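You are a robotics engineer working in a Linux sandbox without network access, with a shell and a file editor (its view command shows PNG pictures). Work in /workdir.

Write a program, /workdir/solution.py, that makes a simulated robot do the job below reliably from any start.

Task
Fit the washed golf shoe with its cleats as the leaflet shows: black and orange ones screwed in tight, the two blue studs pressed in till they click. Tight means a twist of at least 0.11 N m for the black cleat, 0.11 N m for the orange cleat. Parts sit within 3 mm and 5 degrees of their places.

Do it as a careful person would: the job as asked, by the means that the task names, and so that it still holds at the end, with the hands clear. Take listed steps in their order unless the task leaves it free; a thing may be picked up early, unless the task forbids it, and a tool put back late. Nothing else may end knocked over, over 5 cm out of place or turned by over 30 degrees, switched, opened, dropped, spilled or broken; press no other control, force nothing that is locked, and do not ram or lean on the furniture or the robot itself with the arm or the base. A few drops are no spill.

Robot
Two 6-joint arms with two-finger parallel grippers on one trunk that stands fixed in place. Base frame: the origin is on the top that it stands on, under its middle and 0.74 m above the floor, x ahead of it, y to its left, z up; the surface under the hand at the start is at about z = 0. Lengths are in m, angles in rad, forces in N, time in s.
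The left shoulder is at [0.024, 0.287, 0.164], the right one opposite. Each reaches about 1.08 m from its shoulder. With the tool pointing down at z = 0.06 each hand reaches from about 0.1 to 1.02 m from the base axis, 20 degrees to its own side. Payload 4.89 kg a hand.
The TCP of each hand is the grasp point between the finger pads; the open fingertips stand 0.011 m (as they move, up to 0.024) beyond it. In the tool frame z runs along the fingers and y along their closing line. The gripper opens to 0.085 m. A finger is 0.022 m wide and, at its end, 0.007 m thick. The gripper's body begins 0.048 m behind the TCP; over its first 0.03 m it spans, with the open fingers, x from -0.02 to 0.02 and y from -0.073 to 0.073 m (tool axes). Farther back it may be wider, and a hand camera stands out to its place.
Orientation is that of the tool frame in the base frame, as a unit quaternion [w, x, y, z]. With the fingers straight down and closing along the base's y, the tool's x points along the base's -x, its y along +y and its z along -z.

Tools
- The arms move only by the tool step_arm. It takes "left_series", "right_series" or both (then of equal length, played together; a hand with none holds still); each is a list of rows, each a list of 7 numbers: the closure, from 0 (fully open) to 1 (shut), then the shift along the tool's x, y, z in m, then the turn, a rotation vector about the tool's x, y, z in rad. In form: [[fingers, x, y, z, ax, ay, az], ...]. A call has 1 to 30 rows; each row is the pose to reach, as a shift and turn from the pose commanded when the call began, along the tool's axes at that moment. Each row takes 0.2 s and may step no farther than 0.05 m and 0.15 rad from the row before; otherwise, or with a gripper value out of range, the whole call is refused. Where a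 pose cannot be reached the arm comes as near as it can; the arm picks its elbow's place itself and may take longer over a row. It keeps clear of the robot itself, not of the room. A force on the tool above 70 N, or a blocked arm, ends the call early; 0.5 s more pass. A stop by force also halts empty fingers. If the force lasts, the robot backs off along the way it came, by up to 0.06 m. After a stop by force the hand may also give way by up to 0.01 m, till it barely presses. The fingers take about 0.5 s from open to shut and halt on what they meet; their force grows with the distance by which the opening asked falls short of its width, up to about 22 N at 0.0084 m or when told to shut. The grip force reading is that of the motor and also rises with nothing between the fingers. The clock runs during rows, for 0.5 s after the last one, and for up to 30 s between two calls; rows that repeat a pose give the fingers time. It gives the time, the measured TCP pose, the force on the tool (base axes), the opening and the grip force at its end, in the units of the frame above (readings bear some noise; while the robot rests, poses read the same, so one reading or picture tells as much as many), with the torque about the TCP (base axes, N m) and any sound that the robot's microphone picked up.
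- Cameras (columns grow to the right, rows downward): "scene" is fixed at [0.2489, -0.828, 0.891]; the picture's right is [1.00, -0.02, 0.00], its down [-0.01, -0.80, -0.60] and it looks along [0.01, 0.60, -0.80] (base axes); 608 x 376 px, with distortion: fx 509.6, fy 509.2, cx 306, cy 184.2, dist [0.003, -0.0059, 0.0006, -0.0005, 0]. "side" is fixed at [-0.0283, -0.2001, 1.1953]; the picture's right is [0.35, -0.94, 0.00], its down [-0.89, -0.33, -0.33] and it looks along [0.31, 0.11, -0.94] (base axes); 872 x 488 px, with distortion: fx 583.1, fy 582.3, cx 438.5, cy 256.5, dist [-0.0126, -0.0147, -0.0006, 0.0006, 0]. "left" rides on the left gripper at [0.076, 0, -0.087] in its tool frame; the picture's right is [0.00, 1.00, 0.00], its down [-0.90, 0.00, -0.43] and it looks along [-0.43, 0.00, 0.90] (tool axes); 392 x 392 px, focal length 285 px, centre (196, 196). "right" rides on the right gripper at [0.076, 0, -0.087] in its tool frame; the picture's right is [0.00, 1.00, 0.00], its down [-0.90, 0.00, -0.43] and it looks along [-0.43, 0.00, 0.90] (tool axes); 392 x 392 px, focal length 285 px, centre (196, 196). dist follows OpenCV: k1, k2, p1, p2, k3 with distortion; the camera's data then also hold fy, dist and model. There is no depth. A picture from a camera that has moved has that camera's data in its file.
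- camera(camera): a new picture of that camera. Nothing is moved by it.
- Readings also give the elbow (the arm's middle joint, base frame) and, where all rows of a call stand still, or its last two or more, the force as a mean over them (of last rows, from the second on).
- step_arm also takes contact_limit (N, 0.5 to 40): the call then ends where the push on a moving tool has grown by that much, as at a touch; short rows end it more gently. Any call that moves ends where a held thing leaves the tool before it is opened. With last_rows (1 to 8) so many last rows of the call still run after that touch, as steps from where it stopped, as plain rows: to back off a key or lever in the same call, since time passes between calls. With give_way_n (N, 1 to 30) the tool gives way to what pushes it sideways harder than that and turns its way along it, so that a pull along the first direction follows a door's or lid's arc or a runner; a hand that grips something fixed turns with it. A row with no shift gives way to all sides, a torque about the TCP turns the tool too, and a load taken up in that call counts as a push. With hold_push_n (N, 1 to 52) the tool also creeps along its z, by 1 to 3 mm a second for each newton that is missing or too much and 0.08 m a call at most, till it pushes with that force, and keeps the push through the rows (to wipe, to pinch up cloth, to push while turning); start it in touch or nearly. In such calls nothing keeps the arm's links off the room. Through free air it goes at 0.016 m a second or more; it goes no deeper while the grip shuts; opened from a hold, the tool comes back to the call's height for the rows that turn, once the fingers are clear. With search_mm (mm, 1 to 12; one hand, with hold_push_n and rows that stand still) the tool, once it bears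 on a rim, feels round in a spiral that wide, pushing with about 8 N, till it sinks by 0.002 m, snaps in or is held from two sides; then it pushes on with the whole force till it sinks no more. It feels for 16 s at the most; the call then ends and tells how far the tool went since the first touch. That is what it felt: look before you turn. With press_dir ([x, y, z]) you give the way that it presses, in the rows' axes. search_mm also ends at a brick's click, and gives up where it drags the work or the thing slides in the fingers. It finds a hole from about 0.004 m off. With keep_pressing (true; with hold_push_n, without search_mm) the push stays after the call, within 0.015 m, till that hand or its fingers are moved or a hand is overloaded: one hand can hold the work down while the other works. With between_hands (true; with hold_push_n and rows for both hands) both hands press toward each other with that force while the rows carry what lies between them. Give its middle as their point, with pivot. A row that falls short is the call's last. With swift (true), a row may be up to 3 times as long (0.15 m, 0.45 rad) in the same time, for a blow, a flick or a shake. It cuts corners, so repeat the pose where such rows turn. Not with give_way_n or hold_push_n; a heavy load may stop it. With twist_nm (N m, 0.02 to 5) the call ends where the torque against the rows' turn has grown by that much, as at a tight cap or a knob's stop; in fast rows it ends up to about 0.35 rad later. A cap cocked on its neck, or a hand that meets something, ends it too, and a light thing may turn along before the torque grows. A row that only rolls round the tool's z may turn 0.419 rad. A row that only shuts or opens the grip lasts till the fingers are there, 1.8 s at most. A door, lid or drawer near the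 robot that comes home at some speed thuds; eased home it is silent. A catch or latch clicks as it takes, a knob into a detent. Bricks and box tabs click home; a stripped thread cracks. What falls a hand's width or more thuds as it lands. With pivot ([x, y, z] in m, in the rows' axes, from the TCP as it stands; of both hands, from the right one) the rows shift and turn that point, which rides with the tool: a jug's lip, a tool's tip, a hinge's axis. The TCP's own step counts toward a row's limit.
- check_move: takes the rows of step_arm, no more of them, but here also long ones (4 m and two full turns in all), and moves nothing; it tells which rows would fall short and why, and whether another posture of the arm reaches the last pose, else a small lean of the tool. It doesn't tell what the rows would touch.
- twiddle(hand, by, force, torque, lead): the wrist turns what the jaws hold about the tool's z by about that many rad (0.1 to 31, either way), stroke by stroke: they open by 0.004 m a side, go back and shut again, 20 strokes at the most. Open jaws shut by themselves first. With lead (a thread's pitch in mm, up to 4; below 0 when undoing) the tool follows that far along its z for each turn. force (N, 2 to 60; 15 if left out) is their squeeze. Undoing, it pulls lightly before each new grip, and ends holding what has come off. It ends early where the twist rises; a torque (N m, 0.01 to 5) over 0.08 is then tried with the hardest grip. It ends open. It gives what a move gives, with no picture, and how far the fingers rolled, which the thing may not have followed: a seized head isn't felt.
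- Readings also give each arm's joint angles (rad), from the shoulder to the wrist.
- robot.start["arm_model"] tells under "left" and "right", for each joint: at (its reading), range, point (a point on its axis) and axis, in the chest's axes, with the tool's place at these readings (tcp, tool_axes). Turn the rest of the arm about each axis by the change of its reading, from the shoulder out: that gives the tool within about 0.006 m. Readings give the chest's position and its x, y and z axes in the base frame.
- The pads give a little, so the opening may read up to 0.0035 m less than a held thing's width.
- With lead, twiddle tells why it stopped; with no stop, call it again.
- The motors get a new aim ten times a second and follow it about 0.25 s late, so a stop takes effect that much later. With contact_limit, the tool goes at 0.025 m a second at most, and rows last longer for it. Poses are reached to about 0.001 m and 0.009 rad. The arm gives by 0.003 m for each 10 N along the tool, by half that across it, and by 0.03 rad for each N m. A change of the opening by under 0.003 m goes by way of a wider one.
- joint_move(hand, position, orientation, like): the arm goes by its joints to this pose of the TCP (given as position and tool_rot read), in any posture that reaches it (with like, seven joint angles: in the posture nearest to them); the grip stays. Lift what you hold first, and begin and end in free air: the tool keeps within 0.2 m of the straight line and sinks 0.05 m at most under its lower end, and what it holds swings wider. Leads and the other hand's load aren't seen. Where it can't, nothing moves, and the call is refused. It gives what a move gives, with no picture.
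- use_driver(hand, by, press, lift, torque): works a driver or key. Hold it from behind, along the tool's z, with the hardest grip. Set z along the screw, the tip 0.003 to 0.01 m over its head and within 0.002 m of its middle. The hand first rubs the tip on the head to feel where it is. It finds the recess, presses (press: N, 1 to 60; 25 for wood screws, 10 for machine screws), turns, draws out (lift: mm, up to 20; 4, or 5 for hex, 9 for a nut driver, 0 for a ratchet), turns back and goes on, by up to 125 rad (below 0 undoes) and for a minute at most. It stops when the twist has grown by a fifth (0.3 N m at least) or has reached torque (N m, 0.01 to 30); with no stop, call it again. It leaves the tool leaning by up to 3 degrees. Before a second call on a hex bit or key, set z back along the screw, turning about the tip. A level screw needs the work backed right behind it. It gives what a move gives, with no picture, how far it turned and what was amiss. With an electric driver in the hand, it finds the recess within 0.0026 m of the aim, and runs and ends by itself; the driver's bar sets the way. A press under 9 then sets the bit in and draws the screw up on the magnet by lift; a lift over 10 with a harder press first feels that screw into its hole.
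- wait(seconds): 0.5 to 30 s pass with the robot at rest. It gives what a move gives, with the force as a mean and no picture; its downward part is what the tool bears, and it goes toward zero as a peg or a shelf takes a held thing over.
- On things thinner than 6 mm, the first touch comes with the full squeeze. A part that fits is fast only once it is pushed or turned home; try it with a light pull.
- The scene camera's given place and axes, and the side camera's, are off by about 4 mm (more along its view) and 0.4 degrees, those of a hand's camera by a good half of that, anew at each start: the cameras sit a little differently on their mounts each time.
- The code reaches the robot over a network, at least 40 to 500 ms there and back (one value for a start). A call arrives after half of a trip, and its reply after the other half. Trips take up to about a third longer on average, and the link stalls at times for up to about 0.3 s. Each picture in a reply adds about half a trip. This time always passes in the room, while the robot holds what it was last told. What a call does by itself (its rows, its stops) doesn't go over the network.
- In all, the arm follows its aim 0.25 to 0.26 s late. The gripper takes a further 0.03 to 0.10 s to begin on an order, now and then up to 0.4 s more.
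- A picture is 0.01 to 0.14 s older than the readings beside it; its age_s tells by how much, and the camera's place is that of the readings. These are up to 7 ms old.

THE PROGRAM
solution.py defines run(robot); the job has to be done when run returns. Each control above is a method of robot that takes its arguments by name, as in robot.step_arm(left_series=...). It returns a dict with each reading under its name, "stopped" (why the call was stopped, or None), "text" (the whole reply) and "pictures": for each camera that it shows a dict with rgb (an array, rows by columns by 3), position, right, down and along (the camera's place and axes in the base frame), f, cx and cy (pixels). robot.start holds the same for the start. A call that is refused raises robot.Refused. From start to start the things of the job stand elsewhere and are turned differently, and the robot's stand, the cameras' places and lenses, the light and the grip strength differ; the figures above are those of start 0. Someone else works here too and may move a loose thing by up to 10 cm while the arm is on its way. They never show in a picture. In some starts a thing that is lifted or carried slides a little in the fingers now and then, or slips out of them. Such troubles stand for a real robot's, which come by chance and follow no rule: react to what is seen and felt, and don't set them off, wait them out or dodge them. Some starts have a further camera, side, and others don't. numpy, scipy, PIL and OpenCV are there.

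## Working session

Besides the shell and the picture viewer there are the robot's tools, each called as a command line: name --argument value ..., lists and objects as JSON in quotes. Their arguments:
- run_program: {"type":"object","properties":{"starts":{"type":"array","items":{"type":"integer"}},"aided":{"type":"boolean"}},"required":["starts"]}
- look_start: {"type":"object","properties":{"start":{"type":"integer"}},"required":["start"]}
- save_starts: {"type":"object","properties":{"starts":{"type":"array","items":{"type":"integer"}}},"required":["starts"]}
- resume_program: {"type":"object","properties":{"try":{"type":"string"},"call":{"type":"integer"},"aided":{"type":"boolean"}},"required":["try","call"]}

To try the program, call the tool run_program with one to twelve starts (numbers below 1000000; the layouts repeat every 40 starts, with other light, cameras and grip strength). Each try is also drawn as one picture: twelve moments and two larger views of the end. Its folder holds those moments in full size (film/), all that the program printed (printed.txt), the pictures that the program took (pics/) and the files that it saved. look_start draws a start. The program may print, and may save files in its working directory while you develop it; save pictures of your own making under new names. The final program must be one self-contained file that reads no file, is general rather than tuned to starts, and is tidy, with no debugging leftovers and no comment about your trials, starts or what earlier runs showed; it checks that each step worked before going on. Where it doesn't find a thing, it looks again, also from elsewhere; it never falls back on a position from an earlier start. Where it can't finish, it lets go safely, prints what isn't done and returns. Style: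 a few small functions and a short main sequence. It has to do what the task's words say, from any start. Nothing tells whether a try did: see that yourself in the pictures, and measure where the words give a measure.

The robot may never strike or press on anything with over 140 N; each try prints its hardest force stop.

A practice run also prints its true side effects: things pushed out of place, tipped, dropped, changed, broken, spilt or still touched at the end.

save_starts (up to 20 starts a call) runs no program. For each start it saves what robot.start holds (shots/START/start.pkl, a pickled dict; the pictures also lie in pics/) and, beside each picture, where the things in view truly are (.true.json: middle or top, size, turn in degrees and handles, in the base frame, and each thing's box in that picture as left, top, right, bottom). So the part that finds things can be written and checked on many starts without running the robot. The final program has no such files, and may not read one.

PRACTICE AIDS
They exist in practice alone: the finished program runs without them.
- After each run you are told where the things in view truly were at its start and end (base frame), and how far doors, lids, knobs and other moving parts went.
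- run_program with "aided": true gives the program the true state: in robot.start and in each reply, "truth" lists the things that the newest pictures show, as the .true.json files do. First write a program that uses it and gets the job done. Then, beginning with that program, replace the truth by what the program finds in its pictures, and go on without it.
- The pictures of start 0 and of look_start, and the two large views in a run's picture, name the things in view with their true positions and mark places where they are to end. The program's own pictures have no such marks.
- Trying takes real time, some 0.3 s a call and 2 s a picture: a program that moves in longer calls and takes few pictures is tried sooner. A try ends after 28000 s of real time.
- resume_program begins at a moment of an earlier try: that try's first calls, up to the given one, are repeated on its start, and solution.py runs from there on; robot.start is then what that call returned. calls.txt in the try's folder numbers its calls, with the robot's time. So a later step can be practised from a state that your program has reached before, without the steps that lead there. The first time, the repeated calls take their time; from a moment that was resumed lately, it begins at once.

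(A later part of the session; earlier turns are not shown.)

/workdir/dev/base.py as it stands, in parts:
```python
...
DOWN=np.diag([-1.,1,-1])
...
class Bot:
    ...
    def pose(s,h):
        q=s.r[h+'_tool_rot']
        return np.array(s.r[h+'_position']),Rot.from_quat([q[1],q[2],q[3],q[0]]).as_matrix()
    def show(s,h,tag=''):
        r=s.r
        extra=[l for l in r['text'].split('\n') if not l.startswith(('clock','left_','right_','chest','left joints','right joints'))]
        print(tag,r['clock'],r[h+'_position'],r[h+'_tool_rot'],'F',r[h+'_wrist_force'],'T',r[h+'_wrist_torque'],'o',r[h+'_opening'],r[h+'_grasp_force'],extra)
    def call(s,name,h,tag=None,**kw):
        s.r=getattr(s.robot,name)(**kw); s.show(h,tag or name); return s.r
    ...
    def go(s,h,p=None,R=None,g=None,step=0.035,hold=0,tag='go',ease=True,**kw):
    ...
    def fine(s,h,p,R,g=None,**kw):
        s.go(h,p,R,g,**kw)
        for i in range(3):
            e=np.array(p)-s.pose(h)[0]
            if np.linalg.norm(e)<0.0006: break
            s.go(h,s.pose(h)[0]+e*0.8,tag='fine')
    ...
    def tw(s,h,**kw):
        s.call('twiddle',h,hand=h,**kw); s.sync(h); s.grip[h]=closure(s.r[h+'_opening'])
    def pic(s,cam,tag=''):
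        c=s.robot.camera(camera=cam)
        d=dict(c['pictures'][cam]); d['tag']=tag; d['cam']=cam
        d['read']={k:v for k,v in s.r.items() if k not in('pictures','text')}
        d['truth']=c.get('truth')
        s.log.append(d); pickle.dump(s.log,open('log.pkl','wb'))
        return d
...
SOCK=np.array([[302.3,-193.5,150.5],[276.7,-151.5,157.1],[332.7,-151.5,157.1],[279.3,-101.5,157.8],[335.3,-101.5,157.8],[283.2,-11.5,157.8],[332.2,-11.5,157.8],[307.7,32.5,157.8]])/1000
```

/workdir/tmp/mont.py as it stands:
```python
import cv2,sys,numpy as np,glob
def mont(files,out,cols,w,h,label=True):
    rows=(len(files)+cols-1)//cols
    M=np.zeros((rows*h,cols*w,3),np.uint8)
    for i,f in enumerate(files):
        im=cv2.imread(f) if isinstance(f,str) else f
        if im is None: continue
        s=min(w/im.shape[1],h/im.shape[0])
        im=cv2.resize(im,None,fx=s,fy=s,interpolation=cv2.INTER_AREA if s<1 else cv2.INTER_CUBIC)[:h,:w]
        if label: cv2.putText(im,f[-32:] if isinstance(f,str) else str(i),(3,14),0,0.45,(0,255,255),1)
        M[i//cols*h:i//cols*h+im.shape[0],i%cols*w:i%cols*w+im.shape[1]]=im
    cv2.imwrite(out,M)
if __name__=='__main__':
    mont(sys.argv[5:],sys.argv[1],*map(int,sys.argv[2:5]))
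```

```bash
cd /workdir; D=$(ls -d runs/* | tail -1); head -50 $D/printed.txt | cut -c1-190 | sed -n '2,8p;18,44p'
```

```text
go 6.3 [0.1505, -0.1814, 0.2484] [0.0, 0.0, 1.0, 0.0] F [0.2, 0.6, 0.6] T [0.01, 0.01, 0.04] o 0.0474 0.2 []
go 8.5 [0.1493, -0.1813, 0.1222] [0.0, 0.0, 1.0, 0.0] F [-0.5, 0.6, 0.3] T [0.0, -0.01, -0.01] o 0.0474 0.1 []
{'name': 'black cleat', 'centre': [0.15, -0.181, 0.01], 'size': [0.024, 0.024, 0.019], 'yaw': -84.0, 'tilt': 0, 'foot_top_z': [0.0, 0.019]}
go 10.5 [0.1498, -0.1799, 0.0598] [0.0, 0.0, 1.0, 0.0] F [-1.2, -0.3, -0.2] T [-0.01, 0.0, -0.02] o 0.0474 0.1 []
{'name': 'black cleat', 'centre': [0.15, -0.181, 0.01], 'size': [0.024, 0.024, 0.019], 'yaw': -84.0, 'tilt': 0, 'foot_top_z': [0.0, 0.019]}
go 12.7 [0.1497, -0.1818, 0.0333] [0.0, 0.0, 1.0, 0.0] F [-0.3, 0.1, -0.4] T [0.01, -0.03, 0.01] o 0.0474 0.0 []
fine 13.6 [0.1509, -0.1817, 0.0332] [0.0, 0.0, 1.0, 0.0] F [0.6, -0.9, 0.5] T [0.02, 0.0, 0.0] o 0.0474 0.0 []
       [ 0.0028, -0.    , -1.    ]]))
go 31.2 [0.3304, 0.0805, 0.299] [0.499, 0.499, -0.501, 0.501] F [0.4, 0.0, 0.7] T [0.01, -0.01, -0.01] o 0.0853 0.1 []
joint_move 33.8 [0.4003, 0.3996, 0.4] [-0.001, 0.0, 1.0, -0.002] F [0.1, 0.3, -0.3] T [0.05, -0.01, 0.02] o 0.0853 0.2 []
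go 38.1 [0.281, -0.101, 0.2181] [0.001, -0.002, 1.0, 0.0] F [-0.4, -0.4, -0.5] T [0.04, 0.0, -0.03] o 0.023 34.3 []
go 40.0 [0.2779, -0.1007, 0.1955] [0.0, 0.003, 1.0, -0.001] F [0.5, -0.3, -0.7] T [0.03, 0.06, 0.01] o 0.023 34.4 []
fine 40.9 [0.2797, -0.1016, 0.1942] [0.0, 0.003, 1.0, -0.001] F [0.1, -0.2, 0.0] T [0.01, 0.0, 0.0] o 0.023 34.8 []
fine 41.8 [0.2794, -0.1014, 0.1955] [0.0, 0.003, 1.0, -0.001] F [0.2, 0.1, -0.2] T [0.02, -0.01, -0.01] o 0.023 34.9 []
fine 42.6 [0.2795, -0.1021, 0.1952] [0.0, 0.003, 1.0, -0.001] F [-0.4, 0.3, 0.0] T [-0.01, -0.01, -0.01] o 0.023 34.5 []
go 44.4 [0.2794, -0.1018, 0.1899] [-0.001, 0.003, 1.0, -0.003] F [0.5, -0.8, 0.6] T [-0.06, 0.06, -0.03] o 0.023 34.3 ["stopped in row 5 (right hand): the force on the tool changed by as muc
twiddle 117.8 [0.2795, -0.1023, 0.1864] [-0.006, -0.497, 0.868, -0.004] F [-0.5, -0.5, -0.3] T [-0.07, -0.03, 0.01] o 0.0349 0.2 ['fingers rolled: 18.309', 'strokes: 9', 'stopped: the twist 
go 119.3 [0.2795, -0.1023, 0.1865] [-0.006, -0.497, 0.868, -0.004] F [0.2, -1.1, 0.2] T [-0.01, -0.06, 0.01] o 0.0233 35.1 []
step_arm 120.8 [0.2795, -0.1023, 0.1865] [-0.006, -0.486, 0.874, -0.004] F [-0.5, -0.5, 0.4] T [0.02, 0.04, 0.14] o 0.0233 35.0 []
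wait 123.6 [0.2795, -0.1023, 0.1865] [-0.006, -0.486, 0.874, -0.004] F [-0.9, 0.3, 1.0] T [0.0, -0.02, 0.15] o 0.0233 35.2 []
step_arm 125.2 [0.2796, -0.1023, 0.1865] [-0.006, -0.473, 0.881, -0.003] F [-2.5, -0.9, 2.6] T [-0.02, 0.06, 0.17] o 0.0233 34.7 []
step_arm 126.7 [0.2797, -0.1023, 0.1865] [-0.009, -0.46, 0.888, 0.0] F [-3.0, -1.4, 0.3] T [0.09, 0.14, 0.11] o 0.0233 34.7 []
step_arm 128.2 [0.2796, -0.1023, 0.1865] [-0.008, -0.447, 0.895, 0.0] F [-4.2, -1.8, 3.3] T [0.05, 0.15, 0.19] o 0.0233 35.1 []
step_arm 129.7 [0.2796, -0.1022, 0.1865] [-0.008, -0.433, 0.901, -0.003] F [-3.0, 0.1, 1.4] T [0.08, 0.25, 0.08] o 0.0233 34.5 []
wait 132.4 [0.2796, -0.1022, 0.1865] [-0.008, -0.433, 0.901, -0.003] F [-4.6, -0.7, 1.3] T [0.09, 0.19, 0.12] o 0.0233 34.3 []
step_arm 133.9 [0.2794, -0.1022, 0.1865] [-0.004, -0.417, 0.909, -0.005] F [0.2, -1.2, 0.7] T [-0.02, 0.06, 0.14] o 0.0233 35.0 []
step_arm 135.4 [0.2793, -0.1023, 0.1865] [-0.002, -0.408, 0.913, -0.006] F [-0.1, 5.0, 0.4] T [-0.11, -0.17, 0.17] o 0.0233 34.5 []
step_arm 136.9 [0.2791, -0.1024, 0.1865] [-0.002, -0.393, 0.919, -0.006] F [-0.5, 4.3, 0.5] T [-0.17, -0.17, 0.26] o 0.0233 34.6 []
step_arm 138.5 [0.2793, -0.1024, 0.1866] [-0.006, -0.381, 0.925, -0.004] F [1.0, 1.0, -0.2] T [-0.04, -0.03, 0.31] o 0.0233 34.6 []
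wait 141.2 [0.2793, -0.1024, 0.1866] [-0.006, -0.38, 0.925, -0.004] F [0.3, 0.5, 0.9] T [-0.02, -0.07, 0.36] o 0.0233 34.5 []
step_arm 142.7 [0.279, -0.1025, 0.1866] [-0.004, -0.367, 0.93, -0.004] F [2.6, 0.0, 0.5] T [0.03, -0.02, 0.32] o 0.0233 34.8 []
step_arm 144.2 [0.2791, -0.1023, 0.1866] [-0.005, -0.351, 0.936, -0.007] F [0.6, -3.8, 3.0] T [-0.04, 0.04, 0.27] o 0.0233 34.6 []
step_arm 145.7 [0.2793, -0.102, 0.1866] [-0.006, -0.338, 0.941, -0.008] F [0.4, -3.1, 2.9] T [-0.09, 0.05, 0.25] o 0.0233 34.9 []
step_arm 147.2 [0.2795, -0.102, 0.1866] [-0.005, -0.322, 0.947, -0.005] F [0.1, -1.3, 3.1] T [0.11, 0.14, 0.17] o 0.0233 35.0 []
```

```bash
cd /workdir; D=$(ls -d runs/* | tail -1); grep -n -i 'heard\|crack' $D/printed.txt | cut -c1-200; sed -n '45,50p' $D/printed.txt | cut -c1-150; grep -n '' $D/calls.txt | sed -n '18,26p;66,80p' | tr '\n' ';'; python3 - <<'E'
import cv2,sys,glob,pickle
sys.path.insert(0,'tmp')
from mont import mont
L=pickle.load(open('runs/008_start9/log.pkl','rb'))
print([l['tag'] for l in L])
ims=[l['rgb'][...,::-1].copy() for l in L]
mont([ims[2][0:196,98:294],ims[6][0:196,98:294],ims[5][120:316,98:294],ims[8][150:346,98:294],ims[9][150:346,98:294],ims[10][100:296,98:294]],'tmp/m.png',3,588,588)
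for i in(2,6): print(L[i]['position'],L[i]['along'],L[i]['down'],L[i]['read']['right_position'])
E
```

```text
71:go 194.7 [0.3026, -0.1939, 0.1788] [0.002, -0.002, 1.0, 0.001] F [-0.2, -0.7, -1.1] T [-0.01, 0.01, -0.03] o 0.0176 34.7 ['heard: snap', "stopped in row 7 (right hand): the force on the tool change
78:go 210.2 [0.303, -0.1937, 0.1782] [0.004, 0.001, 1.0, -0.003] F [0.3, -0.4, -0.2] T [-0.02, 0.03, 0.02] o 0.0385 0.1 ['heard: pop']
wait 149.9 [0.2796, -0.102, 0.1866] [-0.005, -0.321, 0.947, -0.004] F [0.8, -0.8, 3.1] T [0.15, 0.1, 0.1] o 0.0233 35.4 []
step_arm 151.4 [0.2797, -0.102, 0.1866] [-0.006, -0.306, 0.952, -0.003] F [1.2, 0.9, 0.0] T [0.01, -0.01, 0.09] o 0.0233 35.6 []
go 152.8 [0.2797, -0.102, 0.1866] [-0.007, -0.306, 0.952, -0.006] F [-1.4, -0.6, -0.2] T [-0.02, 0.0, 0.03] o 0.0379 0.1 []
go 154.7 [0.2792, -0.1023, 0.2573] [-0.005, -0.306, 0.952, -0.005] F [0.1, 0.4, 0.0] T [-0.01, -0.04, -0.01] o 0.0379 0.1 []
go 157.5 [0.1908, -0.0178, 0.2504] [0.0, 0.0, 1.0, 0.002] F [0.6, -0.5, 1.0] T [-0.01, 0.04, 0.01] o 0.0466 0.1 []
go 159.7 [0.1915, -0.02, 0.1205] [-0.001, 0.0, 1.0, 0.0] F [-0.3, 1.2, -0.4] T [-0.01, -0.02, 0.0] o 0.0466 0.1 []
18:18 33.8 s joint_move;19:19 38.1 s step_arm;20:20 40.0 s step_arm;21:21 40.9 s step_arm;22:22 41.8 s step_arm;23:23 42.6 s step_arm;24:24 44.4 s step_arm;25:25 117.8 s twiddle;26:26 119.3 s step_arm;66:66 191.2 s step_arm;67:67 192.1 s step_arm;68:68 192.4 s camera;69:69 194.7 s step_arm;70:70 194.9 s camera;71:71 197.1 s step_arm;72:72 199.2 s step_arm;73:73 201.4 s step_arm;74:74 203.5 s step_arm;75:75 205.7 s step_arm;76:76 207.8 s step_arm;77:77 208.0 s camera;78:78 210.2 s step_arm;79:79 212.1 s step_arm;80:80 212.4 s camera;['near', 'near', 'side', 'done', 'near', 'near', 'side', 'over', 'touch', 'pushed',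 'done']
[0.3293 0.025  0.3685] [ 0.0054 -0.9018 -0.4321] [ 0.0032  0.4321 -0.9018] [0.3278, -0.051, 0.3992]
[0.3297 0.0244 0.3669] [-6.000e-04 -9.016e-01 -4.325e-01] [ 0.0012  0.4325 -0.9016] [0.3296, -0.0489, 0.3987]
```

View /workdir/tmp/m.png

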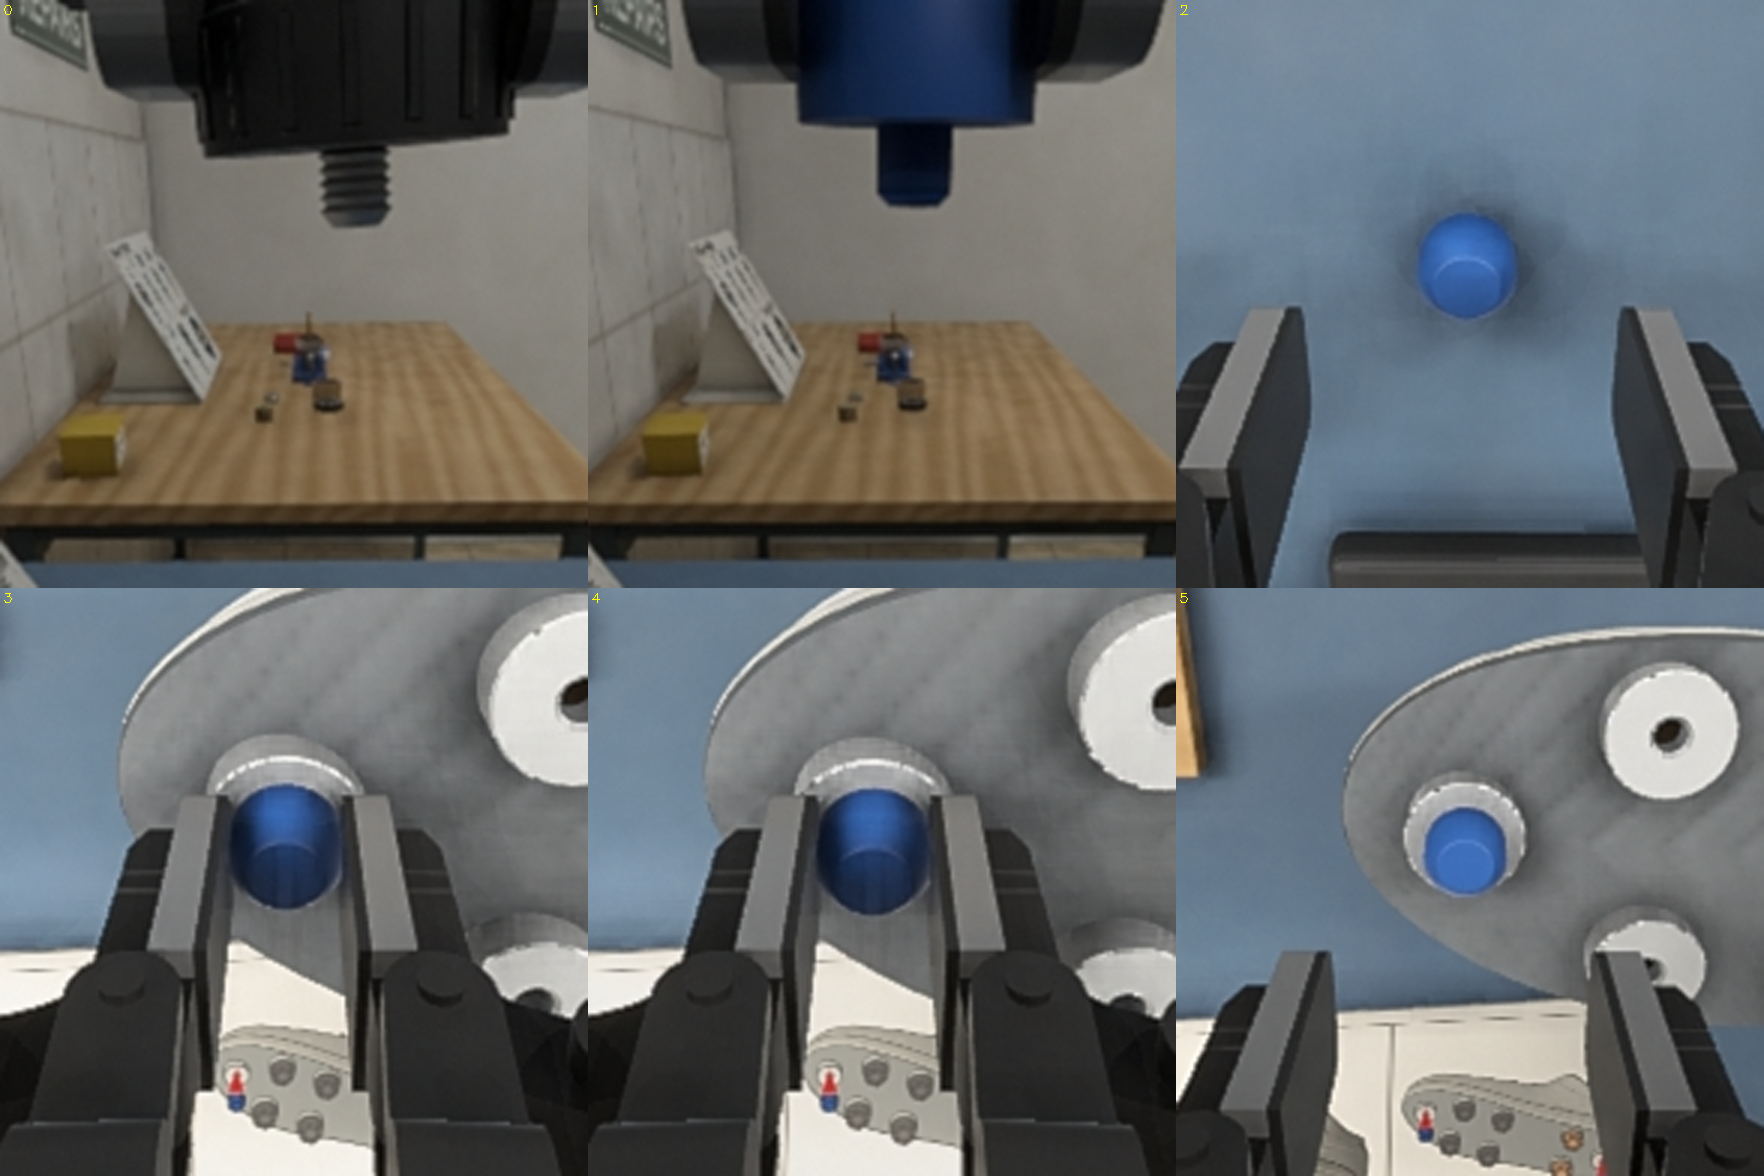

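```bash
cd /workdir; cat > dev/e6.py <<'E'
def run(robot):
    b=Bot(robot); h='right'
    b.go(h,g=0.55,hold=1,tag='open')
    b.call('wait',h,seconds=0.5)
    b.go(h,g=1,hold=2,tag='grip')
    for i in range(9):
        b.call('step_arm',h,right_series=[[1,0,0,-0.0005,0,0,0],[1,0,0,-0.001,0,0,0]]+[[1,0,0,-0.001,0,0,0]]*3)
E
cat dev/base.py dev/e6.py > solution.py
```

```text
(no output)
```

resume_program --try "runs/008_start9" --call 69

```text
start 9: the program ran to its end; ended at 214 s after 12 calls; force stops 0; side effects: golf blue6 is still touched; picture: runs/009_start9/film.png
truly, at the start (base frame, m): black cleat middle [0.405, 0.04, 0.01], turned -60.0 degrees; black cleat middle [0.251, 0.064, 0.009], turned -82.0 degrees; black cleat middle [0.401, -0.11, 0.01], turned 46.0 degrees; black cleat middle [0.15, -0.181, 0.01], turned -84.0 degrees; orange cleat middle [0.384, 0.176, 0.01], turned 130.0 degrees; orange cleat middle [0.377, -0.431, 0.01], turned -53.0 degrees; blue push-in stud middle [0.191, -0.019, 0.009], turned -64.0 degrees; blue push-in stud middle [0.28, -0.473, 0.009], turned 18.0 degrees; leaflet middle [0.551, -0.323, 0.133], turned -86.0 degrees; golf shoe middle [0.308, -0.081, 0.105], turned -90.0 degrees
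truly, at the end (base frame, m): black cleat middle [0.405, 0.04, 0.01], turned -60.0 degrees; black cleat middle [0.251, 0.064, 0.009], turned -82.0 degrees; black cleat middle [0.401, -0.11, 0.01], turned 46.0 degrees; black cleat middle [0.28, -0.102, 0.162], turned -84.0 degrees; orange cleat middle [0.384, 0.176, 0.01], turned 130.0 degrees; orange cleat middle [0.377, -0.431, 0.01], turned -53.0 degrees; blue push-in stud middle [0.302, -0.193, 0.162], turned -63.0 degrees; blue push-in stud middle [0.28, -0.473, 0.009], turned 18.0 degrees; golf shoe middle [0.308, -0.081, 0.105], turned -90.0 degrees; stud rack middle [0.288, -0.345, 0.007], turned -90.0 degrees; leaflet middle [0.551, -0.323, 0.133], turned -86.0 degrees; cleat rack middle [0.288, 0.185, 0.007], turned -90.0 degrees; shoelace carton middle [0.618, 0.49, 0.03], turned -97.0 degrees
open 196.0 [0.3028, -0.1931, 0.1797] [0.002, -0.002, 1.0, 0.001] F [0.8, -0.8, 0.1] T [-0.01, 0.02, -0.02] o 0.039 0.0 []
wait 197.2 [0.3028, -0.1931, 0.1797] [0.002, -0.002, 1.0, 0.001] F [0.3, 0.2, -0.3] T [0.01, 0.03, -0.01] o 0.039 0.0 []
grip 198.7 [0.3028, -0.1933, 0.1797] [0.002, 0.002, 1.0, -0.003] F [0.0, -1.2, 0.0] T [-0.01, -0.02, -0.01] o 0.0177 35.0 ['heard: pop']
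step_arm 200.4 [0.3028, -0.1933, 0.1797] [0.002, 0.001, 1.0, -0.003] F [0.4, -0.9, 0.3] T [0.01, 0.01, -0.01] o 0.0177 35.1 []
step_arm 202.2 [0.3026, -0.1935, 0.1809] [0.002, 0.001, 1.0, -0.002] F [-0.6, -1.0, 0.2] T [-0.03, -0.03, 0.02] o 0.0177 35.3 []
step_arm 203.8 [0.3027, -0.1935, 0.1818] [0.002, 0.001, 1.0, -0.002] F [1.4, -0.5, -0.2] T [-0.05, -0.01, 0.04] o 0.0177 35.1 []
step_arm 205.6 [0.3019, -0.1936, 0.1827] [0.003, 0.001, 1.0, -0.003] F [1.0, -2.1, 0.7] T [-0.07, -0.04, -0.01] o 0.0177 35.0 []
step_arm 207.3 [0.3021, -0.1932, 0.1826] [0.003, 0.002, 1.0, -0.004] F [2.5, -2.7, 0.7] T [-0.09, -0.04, 0.0] o 0.0177 35.2 []
step_arm 209.0 [0.3021, -0.1933, 0.1836] [0.002, 0.001, 1.0, -0.002] F [0.8, -0.6, -0.2] T [0.0, 0.03, 0.01] o 0.0177 35.4 []
step_arm 210.7 [0.3026, -0.1934, 0.1848] [0.002, 0.001, 1.0, -0.002] F [0.6, 0.3, -0.7] T [0.0, -0.01, 0.0] o 0.0177 34.7 []
step_arm 212.4 [0.3013, -0.1936, 0.1862] [0.002, 0.001, 1.0, -0.002] F [-0.6, 0.3, -1.0] T [0.0, 0.03, 0.01] o 0.0177 34.7 []
step_arm 214.1 [0.3026, -0.193, 0.1873] [0.002, 0.001, 1.0, -0.002] F [0.2, -0.7, 1.0] T [0.03, -0.01, 0.02] o 0.0177 34.6 []
```

resume_program --try "runs/008_start9" --call 78

```text
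start 9: the program ran to its end; ended at 230 s after 12 calls; force stops 0; side effects: golf blue6 is still touched; picture: runs/010_start9/film.png
truly, at the start (base frame, m): black cleat middle [0.405, 0.04, 0.01], turned -60.0 degrees; black cleat middle [0.251, 0.064, 0.009], turned -82.0 degrees; black cleat middle [0.401, -0.11, 0.01], turned 46.0 degrees; black cleat middle [0.15, -0.181, 0.01], turned -84.0 degrees; orange cleat middle [0.384, 0.176, 0.01], turned 130.0 degrees; orange cleat middle [0.377, -0.431, 0.01], turned -53.0 degrees; blue push-in stud middle [0.191, -0.019, 0.009], turned -64.0 degrees; blue push-in stud middle [0.28, -0.473, 0.009], turned 18.0 degrees; leaflet middle [0.551, -0.323, 0.133], turned -86.0 degrees; golf shoe middle [0.308, -0.081, 0.105], turned -90.0 degrees
truly, at the end (base frame, m): black cleat middle [0.405, 0.04, 0.01], turned -60.0 degrees; black cleat middle [0.251, 0.064, 0.009], turned -82.0 degrees; black cleat middle [0.401, -0.11, 0.01], turned 46.0 degrees; black cleat middle [0.28, -0.102, 0.162], turned -84.0 degrees; orange cleat middle [0.384, 0.176, 0.01], turned 130.0 degrees; orange cleat middle [0.377, -0.431, 0.01], turned -53.0 degrees; blue push-in stud middle [0.303, -0.194, 0.154], turned -64.0 degrees; blue push-in stud middle [0.28, -0.473, 0.009], turned 18.0 degrees; golf shoe middle [0.308, -0.081, 0.105], turned -90.0 degrees; stud rack middle [0.288, -0.345, 0.007], turned -90.0 degrees; leaflet middle [0.551, -0.323, 0.133], turned -86.0 degrees; cleat rack middle [0.288, 0.185, 0.007], turned -90.0 degrees; shoelace carton middle [0.618, 0.49, 0.03], turned -97.0 degrees
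open 211.3 [0.303, -0.1937, 0.1781] [0.004, 0.001, 1.0, -0.003] F [0.3, -1.4, 0.0] T [0.02, 0.01, 0.0] o 0.039 0.0 []
wait 212.6 [0.303, -0.1937, 0.1781] [0.004, 0.001, 1.0, -0.003] F [0.2, 0.3, 0.2] T [0.02, 0.01, 0.03] o 0.039 0.0 []
grip 214.1 [0.3031, -0.1937, 0.1782] [0.004, 0.001, 1.0, -0.003] F [0.2, -0.9, 0.1] T [0.0, 0.01, -0.02] o 0.0175 35.1 []
step_arm 215.8 [0.3028, -0.1938, 0.1769] [0.004, 0.001, 1.0, -0.003] F [-3.4, -3.5, 25.7] T [-0.04, 0.12, 0.01] o 0.0175 34.7 ['heard: snap']
step_arm 217.5 [0.3028, -0.1939, 0.1769] [0.004, 0.001, 1.0, -0.003] F [-2.5, -3.0, 23.7] T [-0.06, 0.06, -0.03] o 0.0175 34.9 []
step_arm 219.2 [0.3028, -0.1937, 0.1769] [0.004, 0.001, 1.0, -0.004] F [-3.7, -5.9, 22.2] T [-0.1, 0.09, -0.01] o 0.0175 34.9 []
step_arm 221.0 [0.3028, -0.1937, 0.1769] [0.004, 0.001, 1.0, -0.004] F [-2.7, -6.8, 20.8] T [-0.1, 0.04, 0.0] o 0.0175 34.4 []
step_arm 222.7 [0.3029, -0.1938, 0.1769] [0.002, 0.001, 1.0, -0.004] F [-5.5, -5.3, 19.1] T [-0.15, 0.09, 0.01] o 0.0175 35.1 []
step_arm 224.5 [0.3028, -0.1938, 0.1769] [0.003, 0.002, 1.0, -0.004] F [-1.2, -5.7, 16.5] T [-0.12, 0.0, 0.01] o 0.0175 34.7 []
step_arm 226.2 [0.3028, -0.1939, 0.1769] [0.003, 0.001, 1.0, -0.003] F [0.7, -2.3, 13.4] T [-0.04, 0.0, 0.02] o 0.0175 34.9 []
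step_arm 227.9 [0.3029, -0.1938, 0.1769] [0.002, 0.001, 1.0, -0.004] F [-2.8, -4.2, 8.7] T [-0.07, 0.01, 0.0] o 0.0175 34.6 []
step_arm 229.6 [0.3028, -0.1938, 0.1769] [0.004, 0.002, 1.0, -0.004] F [0.6, -4.6, 4.6] T [-0.06, -0.03, 0.0] o 0.0175 34.7 []
```

```bash
cd /workdir; cat > dev/e6.py <<'E'
def run(robot):
    b=Bot(robot); h='right'
    def dz(d,g=1,tag=''):
        b.call('step_arm',h,'%s%.1f'%(tag,d),right_series=[[g,0,0,d/2000,0,0,0]]+[[g,0,0,d/1000,0,0,0]]*3)
    dz(4)
    for i in range(10): dz(1)
    for i in range(12): dz(-1)
E
python3 - <<'E'
s=open('/workdir/dev/base.py').read()
s=s.replace("print(tag,r['clock'],r[h+'_position'],r[h+'_tool_rot'],'F',r[h+'_wrist_force'],'T',r[h+'_wrist_torque'],'o',r[h+'_opening'],r[h+'_grasp_force'],extra)",
 "print(tag,r['clock'],*r[h+'_position'],'F',*r[h+'_wrist_force'],'T',*r[h+'_wrist_torque'],'o',r[h+'_opening'],r[h+'_grasp_force'],*[e[:150] for e in extra])")
open('/workdir/dev/base.py','w').write(s)
E
cat dev/base.py dev/e6.py > solution.py
```

```text
(no output)
```

resume_program --try "runs/008_start9" --call 67

```text
start 9: the program ran to its end; ended at 227 s after 23 calls; force stops 0; side effects: golf blue6 is still touched; picture: runs/011_start9/film.png
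truly, at the start (base frame, m): black cleat middle [0.405, 0.04, 0.01], turned -60.0 degrees; black cleat middle [0.251, 0.064, 0.009], turned -82.0 degrees; black cleat middle [0.401, -0.11, 0.01], turned 46.0 degrees; black cleat middle [0.15, -0.181, 0.01], turned -84.0 degrees; orange cleat middle [0.384, 0.176, 0.01], turned 130.0 degrees; orange cleat middle [0.377, -0.431, 0.01], turned -53.0 degrees; blue push-in stud middle [0.191, -0.019, 0.009], turned -64.0 degrees; blue push-in stud middle [0.28, -0.473, 0.009], turned 18.0 degrees; leaflet middle [0.551, -0.323, 0.133], turned -86.0 degrees; golf shoe middle [0.308, -0.081, 0.105], turned -90.0 degrees
truly, at the end (base frame, m): black cleat middle [0.405, 0.04, 0.01], turned -60.0 degrees; black cleat middle [0.251, 0.064, 0.009], turned -82.0 degrees; black cleat middle [0.401, -0.11, 0.01], turned 46.0 degrees; black cleat middle [0.28, -0.102, 0.162], turned -84.0 degrees; orange cleat middle [0.384, 0.176, 0.01], turned 130.0 degrees; orange cleat middle [0.377, -0.431, 0.01], turned -53.0 degrees; blue push-in stud middle [0.302, -0.193, 0.162], turned -64.0 degrees; blue push-in stud middle [0.28, -0.473, 0.009], turned 18.0 degrees; golf shoe middle [0.308, -0.081, 0.105], turned -90.0 degrees; stud rack middle [0.288, -0.345, 0.007], turned -90.0 degrees; leaflet middle [0.551, -0.323, 0.133], turned -86.0 degrees; cleat rack middle [0.288, 0.185, 0.007], turned -90.0 degrees; shoelace carton middle [0.618, 0.49, 0.03], turned -97.0 degrees
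4.0 193.7 0.302 -0.1935 0.1841 F 0.8 -0.8 0.1 T -0.01 0.02 -0.02 o 0.0174 35.1
1.0 195.2 0.3029 -0.1934 0.183 F -0.3 -0.6 0.3 T -0.01 -0.01 -0.05 o 0.0174 34.6
1.0 196.7 0.3029 -0.1934 0.183 F 0.0 0.3 -0.4 T -0.01 0.02 0.01 o 0.0174 34.3
1.0 198.2 0.3022 -0.1935 0.1816 F 0.6 -0.8 0.9 T -0.05 0.01 0.02 o 0.0174 34.8
1.0 199.7 0.3025 -0.1935 0.1803 F -0.6 0.1 0.8 T 0.01 -0.02 0.0 o 0.0174 34.1
1.0 201.2 0.3023 -0.1936 0.1795 F -0.1 0.6 1.5 T -0.01 -0.01 -0.02 o 0.0174 35.0
1.0 202.7 0.3024 -0.1936 0.1794 F -0.6 0.1 1.9 T 0.01 0.03 -0.02 o 0.0174 34.6
1.0 204.2 0.3025 -0.1939 0.1788 F -0.9 -4.8 4.6 T -0.07 0.1 0.04 o 0.0174 34.8 heard: snap
1.0 205.7 0.3025 -0.1939 0.1788 F -2.6 -4.7 9.5 T -0.07 0.1 -0.01 o 0.0174 35.2
1.0 207.2 0.3024 -0.194 0.1788 F -0.5 -2.2 11.1 T -0.02 0.02 -0.04 o 0.0174 34.7
1.0 208.8 0.3024 -0.194 0.1788 F 0.2 -2.2 10.3 T -0.02 0.0 -0.02 o 0.0174 34.3
-1.0 210.2 0.3025 -0.1939 0.1788 F -2.3 -4.6 11.5 T -0.11 0.08 0.0 o 0.0174 34.4
-1.0 211.8 0.3025 -0.1939 0.1788 F -1.5 -4.3 5.8 T -0.09 0.06 0.01 o 0.0174 34.7
-1.0 213.3 0.3025 -0.1939 0.1788 F -1.1 -3.4 3.5 T -0.04 0.03 -0.04 o 0.0174 34.5
-1.0 214.8 0.3025 -0.1939 0.1788 F -1.9 -3.7 3.3 T -0.05 0.02 -0.03 o 0.0174 35.2
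-1.0 216.4 0.3025 -0.1939 0.1788 F 0.0 -3.4 -1.7 T -0.04 -0.02 -0.01 o 0.0174 35.1
-1.0 217.9 0.3025 -0.194 0.1788 F 0.6 -0.1 -6.3 T 0.02 -0.01 0.02 o 0.0174 34.4
-1.0 219.4 0.3025 -0.194 0.1788 F 0.1 -0.9 -6.6 T 0.03 -0.01 -0.02 o 0.0174 34.1
-1.0 220.9 0.3022 -0.1933 0.1823 F -0.1 -0.2 1.2 T -0.03 0.01 0.0 o 0.0174 34.7 heard: pop
-1.0 222.4 0.3023 -0.1935 0.1833 F -1.7 -0.9 0.2 T -0.02 0.0 0.02 o 0.0174 34.6
-1.0 223.9 0.3023 -0.1934 0.1847 F 1.0 -0.2 -1.4 T 0.0 -0.01 0.02 o 0.0174 34.4
-1.0 225.4 0.3023 -0.1934 0.1847 F 0.6 0.1 0.4 T 0.02 -0.06 0.01 o 0.0174 34.5
-1.0 226.9 0.3023 -0.1931 0.1863 F -0.4 0.5 0.7 T 0.02 -0.02 0.02 o 0.0174 35.4
```

```bash
cd /workdir; cat > dev/e6.py <<'E'
def run(robot):
    b=Bot(robot); h='right'
    def dz(d,g=1,tag=''):
        b.call('step_arm',h,'%s%.1f'%(tag,d),right_series=[[g,0,0,d/2000,0,0,0]]+[[g,0,0,d/1000,0,0,0]]*3)
    b.call('step_arm',h,right_series=[[1,0,0,0.001*i,0,0,0] for i in range(1,17)],contact_limit=8)
    b.call('wait',h,seconds=0.5)
    b.call('step_arm',h,'open',right_series=[[g,0,0,0,0,0,0] for g in (0.85,0.8,0.76,0.72,0.68,0.6)])
    b.go(h,SOCK[0]+[0,0,0.05])
    b.go(h,g=1,hold=2)
    b.fine(h,SOCK[0]+[0,0,0.042],DOWN)
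    b.call('step_arm',h,right_series=[[1,0,0,0.001*i,0,0,0] for i in range(1,17)],contact_limit=12)
    dz(3);dz(3);dz(-3);dz(-3)
    b.go(h,SOCK[0]+[0,0,0.05],g=0.55)
    b.fine(h,SOCK[0]+[0,0,0.029],DOWN,step=0.005)
    b.call('step_arm',h,'shut',right_series=[[g,0,0,0,0,0,0] for g in (0.7,0.74,0.78,0.82,0.86,0.9,1,1)])
    for i in range(4): dz(-1)
E
cat dev/base.py dev/e6.py > solution.py
```

```text
(no output)
```

resume_program --try "runs/008_start9" --call 67

```text
start 9: the program ran to its end; ended at 226 s after 18 calls; force stops 0; side effects: golf blue6 is still touched; picture: runs/012_start9/film.png
truly, at the start (base frame, m): black cleat middle [0.405, 0.04, 0.01], turned -60.0 degrees; black cleat middle [0.251, 0.064, 0.009], turned -82.0 degrees; black cleat middle [0.401, -0.11, 0.01], turned 46.0 degrees; black cleat middle [0.15, -0.181, 0.01], turned -84.0 degrees; orange cleat middle [0.384, 0.176, 0.01], turned 130.0 degrees; orange cleat middle [0.377, -0.431, 0.01], turned -53.0 degrees; blue push-in stud middle [0.191, -0.019, 0.009], turned -64.0 degrees; blue push-in stud middle [0.28, -0.473, 0.009], turned 18.0 degrees; leaflet middle [0.551, -0.323, 0.133], turned -86.0 degrees; golf shoe middle [0.308, -0.081, 0.105], turned -90.0 degrees
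truly, at the end (base frame, m): black cleat middle [0.405, 0.04, 0.01], turned -60.0 degrees; black cleat middle [0.251, 0.064, 0.009], turned -82.0 degrees; black cleat middle [0.401, -0.11, 0.01], turned 46.0 degrees; black cleat middle [0.28, -0.102, 0.162], turned -84.0 degrees; orange cleat middle [0.384, 0.176, 0.01], turned 130.0 degrees; orange cleat middle [0.377, -0.431, 0.01], turned -53.0 degrees; blue push-in stud middle [0.303, -0.193, 0.159], turned -64.0 degrees; blue push-in stud middle [0.28, -0.473, 0.009], turned 18.0 degrees; golf shoe middle [0.308, -0.081, 0.105], turned -90.0 degrees; stud rack middle [0.288, -0.345, 0.007], turned -90.0 degrees; leaflet middle [0.551, -0.323, 0.133], turned -86.0 degrees; cleat rack middle [0.288, 0.185, 0.007], turned -90.0 degrees; shoelace carton middle [0.618, 0.49, 0.03], turned -97.0 degrees
step_arm 195.8 0.3028 -0.194 0.1786 F 0.6 -1.1 0.5 T 0.04 -0.01 0.0 o 0.0174 34.6 heard: snap stopped in row 14 (right hand): the force on the tool changed by as much as was asked; the commanded pose now lies on the row's line, as far along as 
wait 197.0 0.3028 -0.194 0.1786 F -1.0 -0.1 1.0 T 0.02 0.0 0.01 o 0.0174 35.1
open 199.3 0.3029 -0.194 0.1786 F 0.5 -0.3 -0.1 T -0.01 0.01 -0.01 o 0.034 0.0
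go 200.8 0.3018 -0.193 0.1999 F 0.1 -0.4 0.1 T -0.03 0.01 -0.01 o 0.0 28.1
go 202.1 0.3019 -0.193 0.1999 F 0.5 0.4 0.0 T 0.01 0.0 -0.02 o 0.0 28.1
go 203.0 0.3028 -0.1932 0.1926 F 0.2 -0.1 0.6 T -0.01 0.0 -0.05 o 0.0 28.6
step_arm 206.0 0.3022 -0.1929 0.1866 F -0.4 -0.7 0.5 T 0.05 0.02 -0.02 o 0.0 27.4 stopped in row 11 (right hand): the force on the tool changed by as much as was asked; the commanded pose now lies on the row's line, as far along as 
3.0 207.5 0.3025 -0.193 0.1865 F -3.6 -0.5 7.8 T -0.02 0.11 0.02 o 0.0 25.3
3.0 208.9 0.3026 -0.1928 0.1864 F -2.5 0.1 13.3 T -0.01 0.06 0.01 o 0.0 24.8
-3.0 210.4 0.3026 -0.1928 0.1865 F 1.2 -1.0 4.9 T -0.02 0.0 0.0 o 0.0 24.8
-3.0 211.9 0.3026 -0.1928 0.1866 F -0.4 0.9 -0.4 T -0.03 -0.03 -0.01 o 0.0 28.3
go 213.4 0.3023 -0.1938 0.2004 F -0.4 0.0 0.8 T -0.03 -0.02 0.01 o 0.0377 0.0
go 215.7 0.302 -0.1936 0.1791 F 0.1 -0.1 -0.1 T 0.01 -0.02 -0.02 o 0.0377 0.0
shut 218.2 0.3021 -0.1941 0.1791 F -0.3 -1.6 -0.3 T 0.02 -0.02 -0.01 o 0.0175 31.8
-1.0 220.5 0.3023 -0.1933 0.1811 F -0.7 -1.3 -0.9 T -0.05 -0.01 -0.02 o 0.0175 32.0 heard: pop
-1.0 222.8 0.3021 -0.1935 0.1823 F -0.3 -0.9 0.4 T -0.01 0.01 0.06 o 0.0175 31.6
-1.0 224.3 0.3021 -0.1935 0.1823 F -0.5 0.2 -0.7 T -0.01 0.0 0.02 o 0.0175 31.6
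-1.0 225.9 0.3023 -0.1933 0.1844 F 0.2 0.1 0.0 T -0.03 0.0 -0.05 o 0.0175 31.3
```

```bash
cd /workdir; cat > dev/e7.py <<'E'
def run(robot):
    b=Bot(robot); h='right'
    def yaw():
        T=b.pic(h)['truth']; print('   true',[(t['centre'],t['yaw'],t['tilt']) for t in T if 'black' in t['name'] and t['centre'][2]>0.1],'tool',np.degrees(np.arctan2(*b.pose(h)[1][[1,0],0])).round(1))
    b.tw(h,by=14.0,lead=1.0,torque=0.03); yaw()
    for tq in (0.05,0.08,0.11,0.13,0.16,0.2,0.25,0.3,0.4,0.6):
        b.tw(h,by=6.0,lead=1.0,torque=tq); print(tq,end=''); yaw()
E
cat dev/base.py dev/e7.py > solution.py
```

```text
(no output)
```

resume_program --try "runs/008_start9" --call 24 --aided true

```text
start 9: the program ran to its end; ended at 220 s after 22 calls; force stops 0; side effects: none; picture: runs/013_start9/film.png
truly, at the start (base frame, m): black cleat middle [0.405, 0.04, 0.01], turned -60.0 degrees; black cleat middle [0.251, 0.064, 0.009], turned -82.0 degrees; black cleat middle [0.401, -0.11, 0.01], turned 46.0 degrees; black cleat middle [0.15, -0.181, 0.01], turned -84.0 degrees; orange cleat middle [0.384, 0.176, 0.01], turned 130.0 degrees; orange cleat middle [0.377, -0.431, 0.01], turned -53.0 degrees; blue push-in stud middle [0.191, -0.019, 0.009], turned -64.0 degrees; blue push-in stud middle [0.28, -0.473, 0.009], turned 18.0 degrees; leaflet middle [0.551, -0.323, 0.133], turned -86.0 degrees; golf shoe middle [0.308, -0.081, 0.105], turned -90.0 degrees
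truly, at the end (base frame, m): black cleat middle [0.405, 0.04, 0.01], turned -60.0 degrees; black cleat middle [0.251, 0.064, 0.009], turned -82.0 degrees; black cleat middle [0.401, -0.11, 0.01], turned 46.0 degrees; black cleat middle [0.28, -0.102, 0.162], turned -84.0 degrees; orange cleat middle [0.384, 0.176, 0.01], turned 130.0 degrees; orange cleat middle [0.377, -0.431, 0.01], turned -53.0 degrees; blue push-in stud middle [0.191, -0.019, 0.009], turned -64.0 degrees; blue push-in stud middle [0.28, -0.473, 0.009], turned 18.0 degrees; golf shoe middle [0.308, -0.081, 0.105], turned -90.0 degrees; stud rack middle [0.288, -0.345, 0.007], turned -90.0 degrees; cleat rack middle [0.288, 0.185, 0.007], turned -90.0 degrees; leaflet middle [0.551, -0.323, 0.133], turned -86.0 degrees; shoelace carton middle [0.618, 0.49, 0.03], turned -97.0 degrees
twiddle 104.5 0.2799 -0.1021 0.1876 F 0.3 -1.4 0.0 T 0.02 0.01 0.0 o 0.0348 0.0 fingers rolled: 13.998 strokes: 7
   true [([0.28, -0.102, 0.163], -168.0, 0)] tool 98.2
twiddle 135.9 0.2799 -0.102 0.1871 F -0.2 -0.2 0.0 T 0.0 0.01 -0.04 o 0.0348 0.0 fingers rolled: 4.346 strokes: 4 stopped: the twist at the wrist rose to the torque asked for
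0.05   true [([0.28, -0.102, 0.162], -62.0, 0)] tool -96.0
twiddle 147.2 0.2799 -0.1021 0.1872 F 0.0 -0.6 -0.7 T 0.02 0.01 -0.01 o 0.0348 0.1 fingers rolled: 0.035 strokes: 2 stopped: the twist at the wrist rose to the torque asked for
0.08   true [([0.28, -0.102, 0.162], -67.0, 0)] tool -99.9
twiddle 158.1 0.2798 -0.1021 0.1874 F -0.6 -0.8 0.5 T 0.0 0.02 -0.01 o 0.0348 0.0 fingers rolled: 0.035 strokes: 2 stopped: the twist at the wrist rose to the torque asked for
0.11   true [([0.28, -0.102, 0.162], -72.0, 0)] tool -104.2
twiddle 169.5 0.2797 -0.1021 0.1875 F 0.4 -0.6 -1.3 T -0.02 0.01 0.03 o 0.0348 0.1 fingers rolled: 0.017 strokes: 2 stopped: the twist at the wrist rose to the torque asked for
0.13   true [([0.28, -0.102, 0.162], -79.0, 0)] tool -110.0
twiddle 180.4 0.2796 -0.102 0.1877 F -0.3 0.1 0.4 T 0.01 0.02 -0.02 o 0.0348 0.1 fingers rolled: 0.035 strokes: 2 stopped: the twist at the wrist rose to the torque asked for
0.16   true [([0.28, -0.102, 0.162], -80.0, 0)] tool -118.5
twiddle 191.8 0.2796 -0.1021 0.188 F 0.2 -0.2 -0.4 T -0.01 -0.01 0.03 o 0.0348 0.1 fingers rolled: 0.035 strokes: 2 stopped: the twist at the wrist rose to the torque asked for
0.2   true [([0.28, -0.102, 0.162], -82.0, 0)] tool -127.7
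twiddle 203.6 0.2795 -0.102 0.1884 F 0.3 -0.7 -0.7 T -0.01 0.0 -0.01 o 0.0343 0.1 fingers rolled: 0.035 strokes: 2 stopped: the twist at the wrist rose to the torque asked for
0.25   true [([0.28, -0.102, 0.162], -83.0, 0)] tool -134.4
twiddle 215.2 0.2794 -0.1017 0.193 F 0.1 -0.7 -0.2 T 0.01 0.0 0.0 o 0.0341 0.1 fingers rolled: 0.14 strokes: 2 stopped: the twist at the wrist rose to the torque asked for
0.3   true [([0.28, -0.102, 0.162], -84.0, 0)] tool -144.4
twiddle 218.0 0.2792 -0.1012 0.197 F -0.2 1.3 5.3 T -0.12 0.0 0.0 o 0.0038 6.3 fingers rolled: 0.0 strokes: 0 stopped: the jaws are shut, and hold nothing
0.4   true [([0.28, -0.102, 0.162], -84.0, 0)] tool -144.4
twiddle 219.8 0.2787 -0.1022 0.1956 F 0.2 -1.0 0.3 T -0.01 0.02 -0.01 o 0.0 28.6 fingers rolled: 0.0 strokes: 0 stopped: the grip shut on nothing
0.6   true [([0.28, -0.102, 0.162], -84.0, 0)] tool -144.4
```

```bash
cd /workdir; python3 - <<'E'
import json,glob,pickle
T={}
ALL={}
for s in range(40):
    th={}
    for f in glob.glob(f'shots/{s}/pics/*.true.json'):
        for t in json.load(open(f))['things']: th[(t['name'],tuple(t['centre']))]=t
    ALL[s]=list(th.values())
    d=pickle.load(open(f'shots/{s}/start.pkl','rb'))
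    for t in th.values():
        if t['tilt']: T[round(d['left_position'][0],3),round(d['left_position'][1],2)]=t['centre']
pickle.dump(ALL,open('tmp/truth40.pkl','wb'))
open('dev/e8.py','w').write('TILT=%r\n'%T+'''
def run(robot):
    b=Bot(robot); p=b.pose('left')[0]
    c=np.array(TILT[min(TILT,key=lambda k:np.hypot(k[0]-p[0],k[1]-p[1]))])
    h='left' if c[1]>0.0 and c[0]>0.2 else 'right'; o='left' if h=='right' else 'right'
    b.go(o,[0.35,0.6 if o=='left' else -0.6,0.42])
    b.go(h,[c[0],c[1],0.35]); 
    b.go(h,[c[0]+0.03,c[1],0.19]); b.pic(h); b.pic('scene'); b.pic('side')
''')
E
cat dev/base.py dev/e8.py > solution.py
```

```text
(no output)
```

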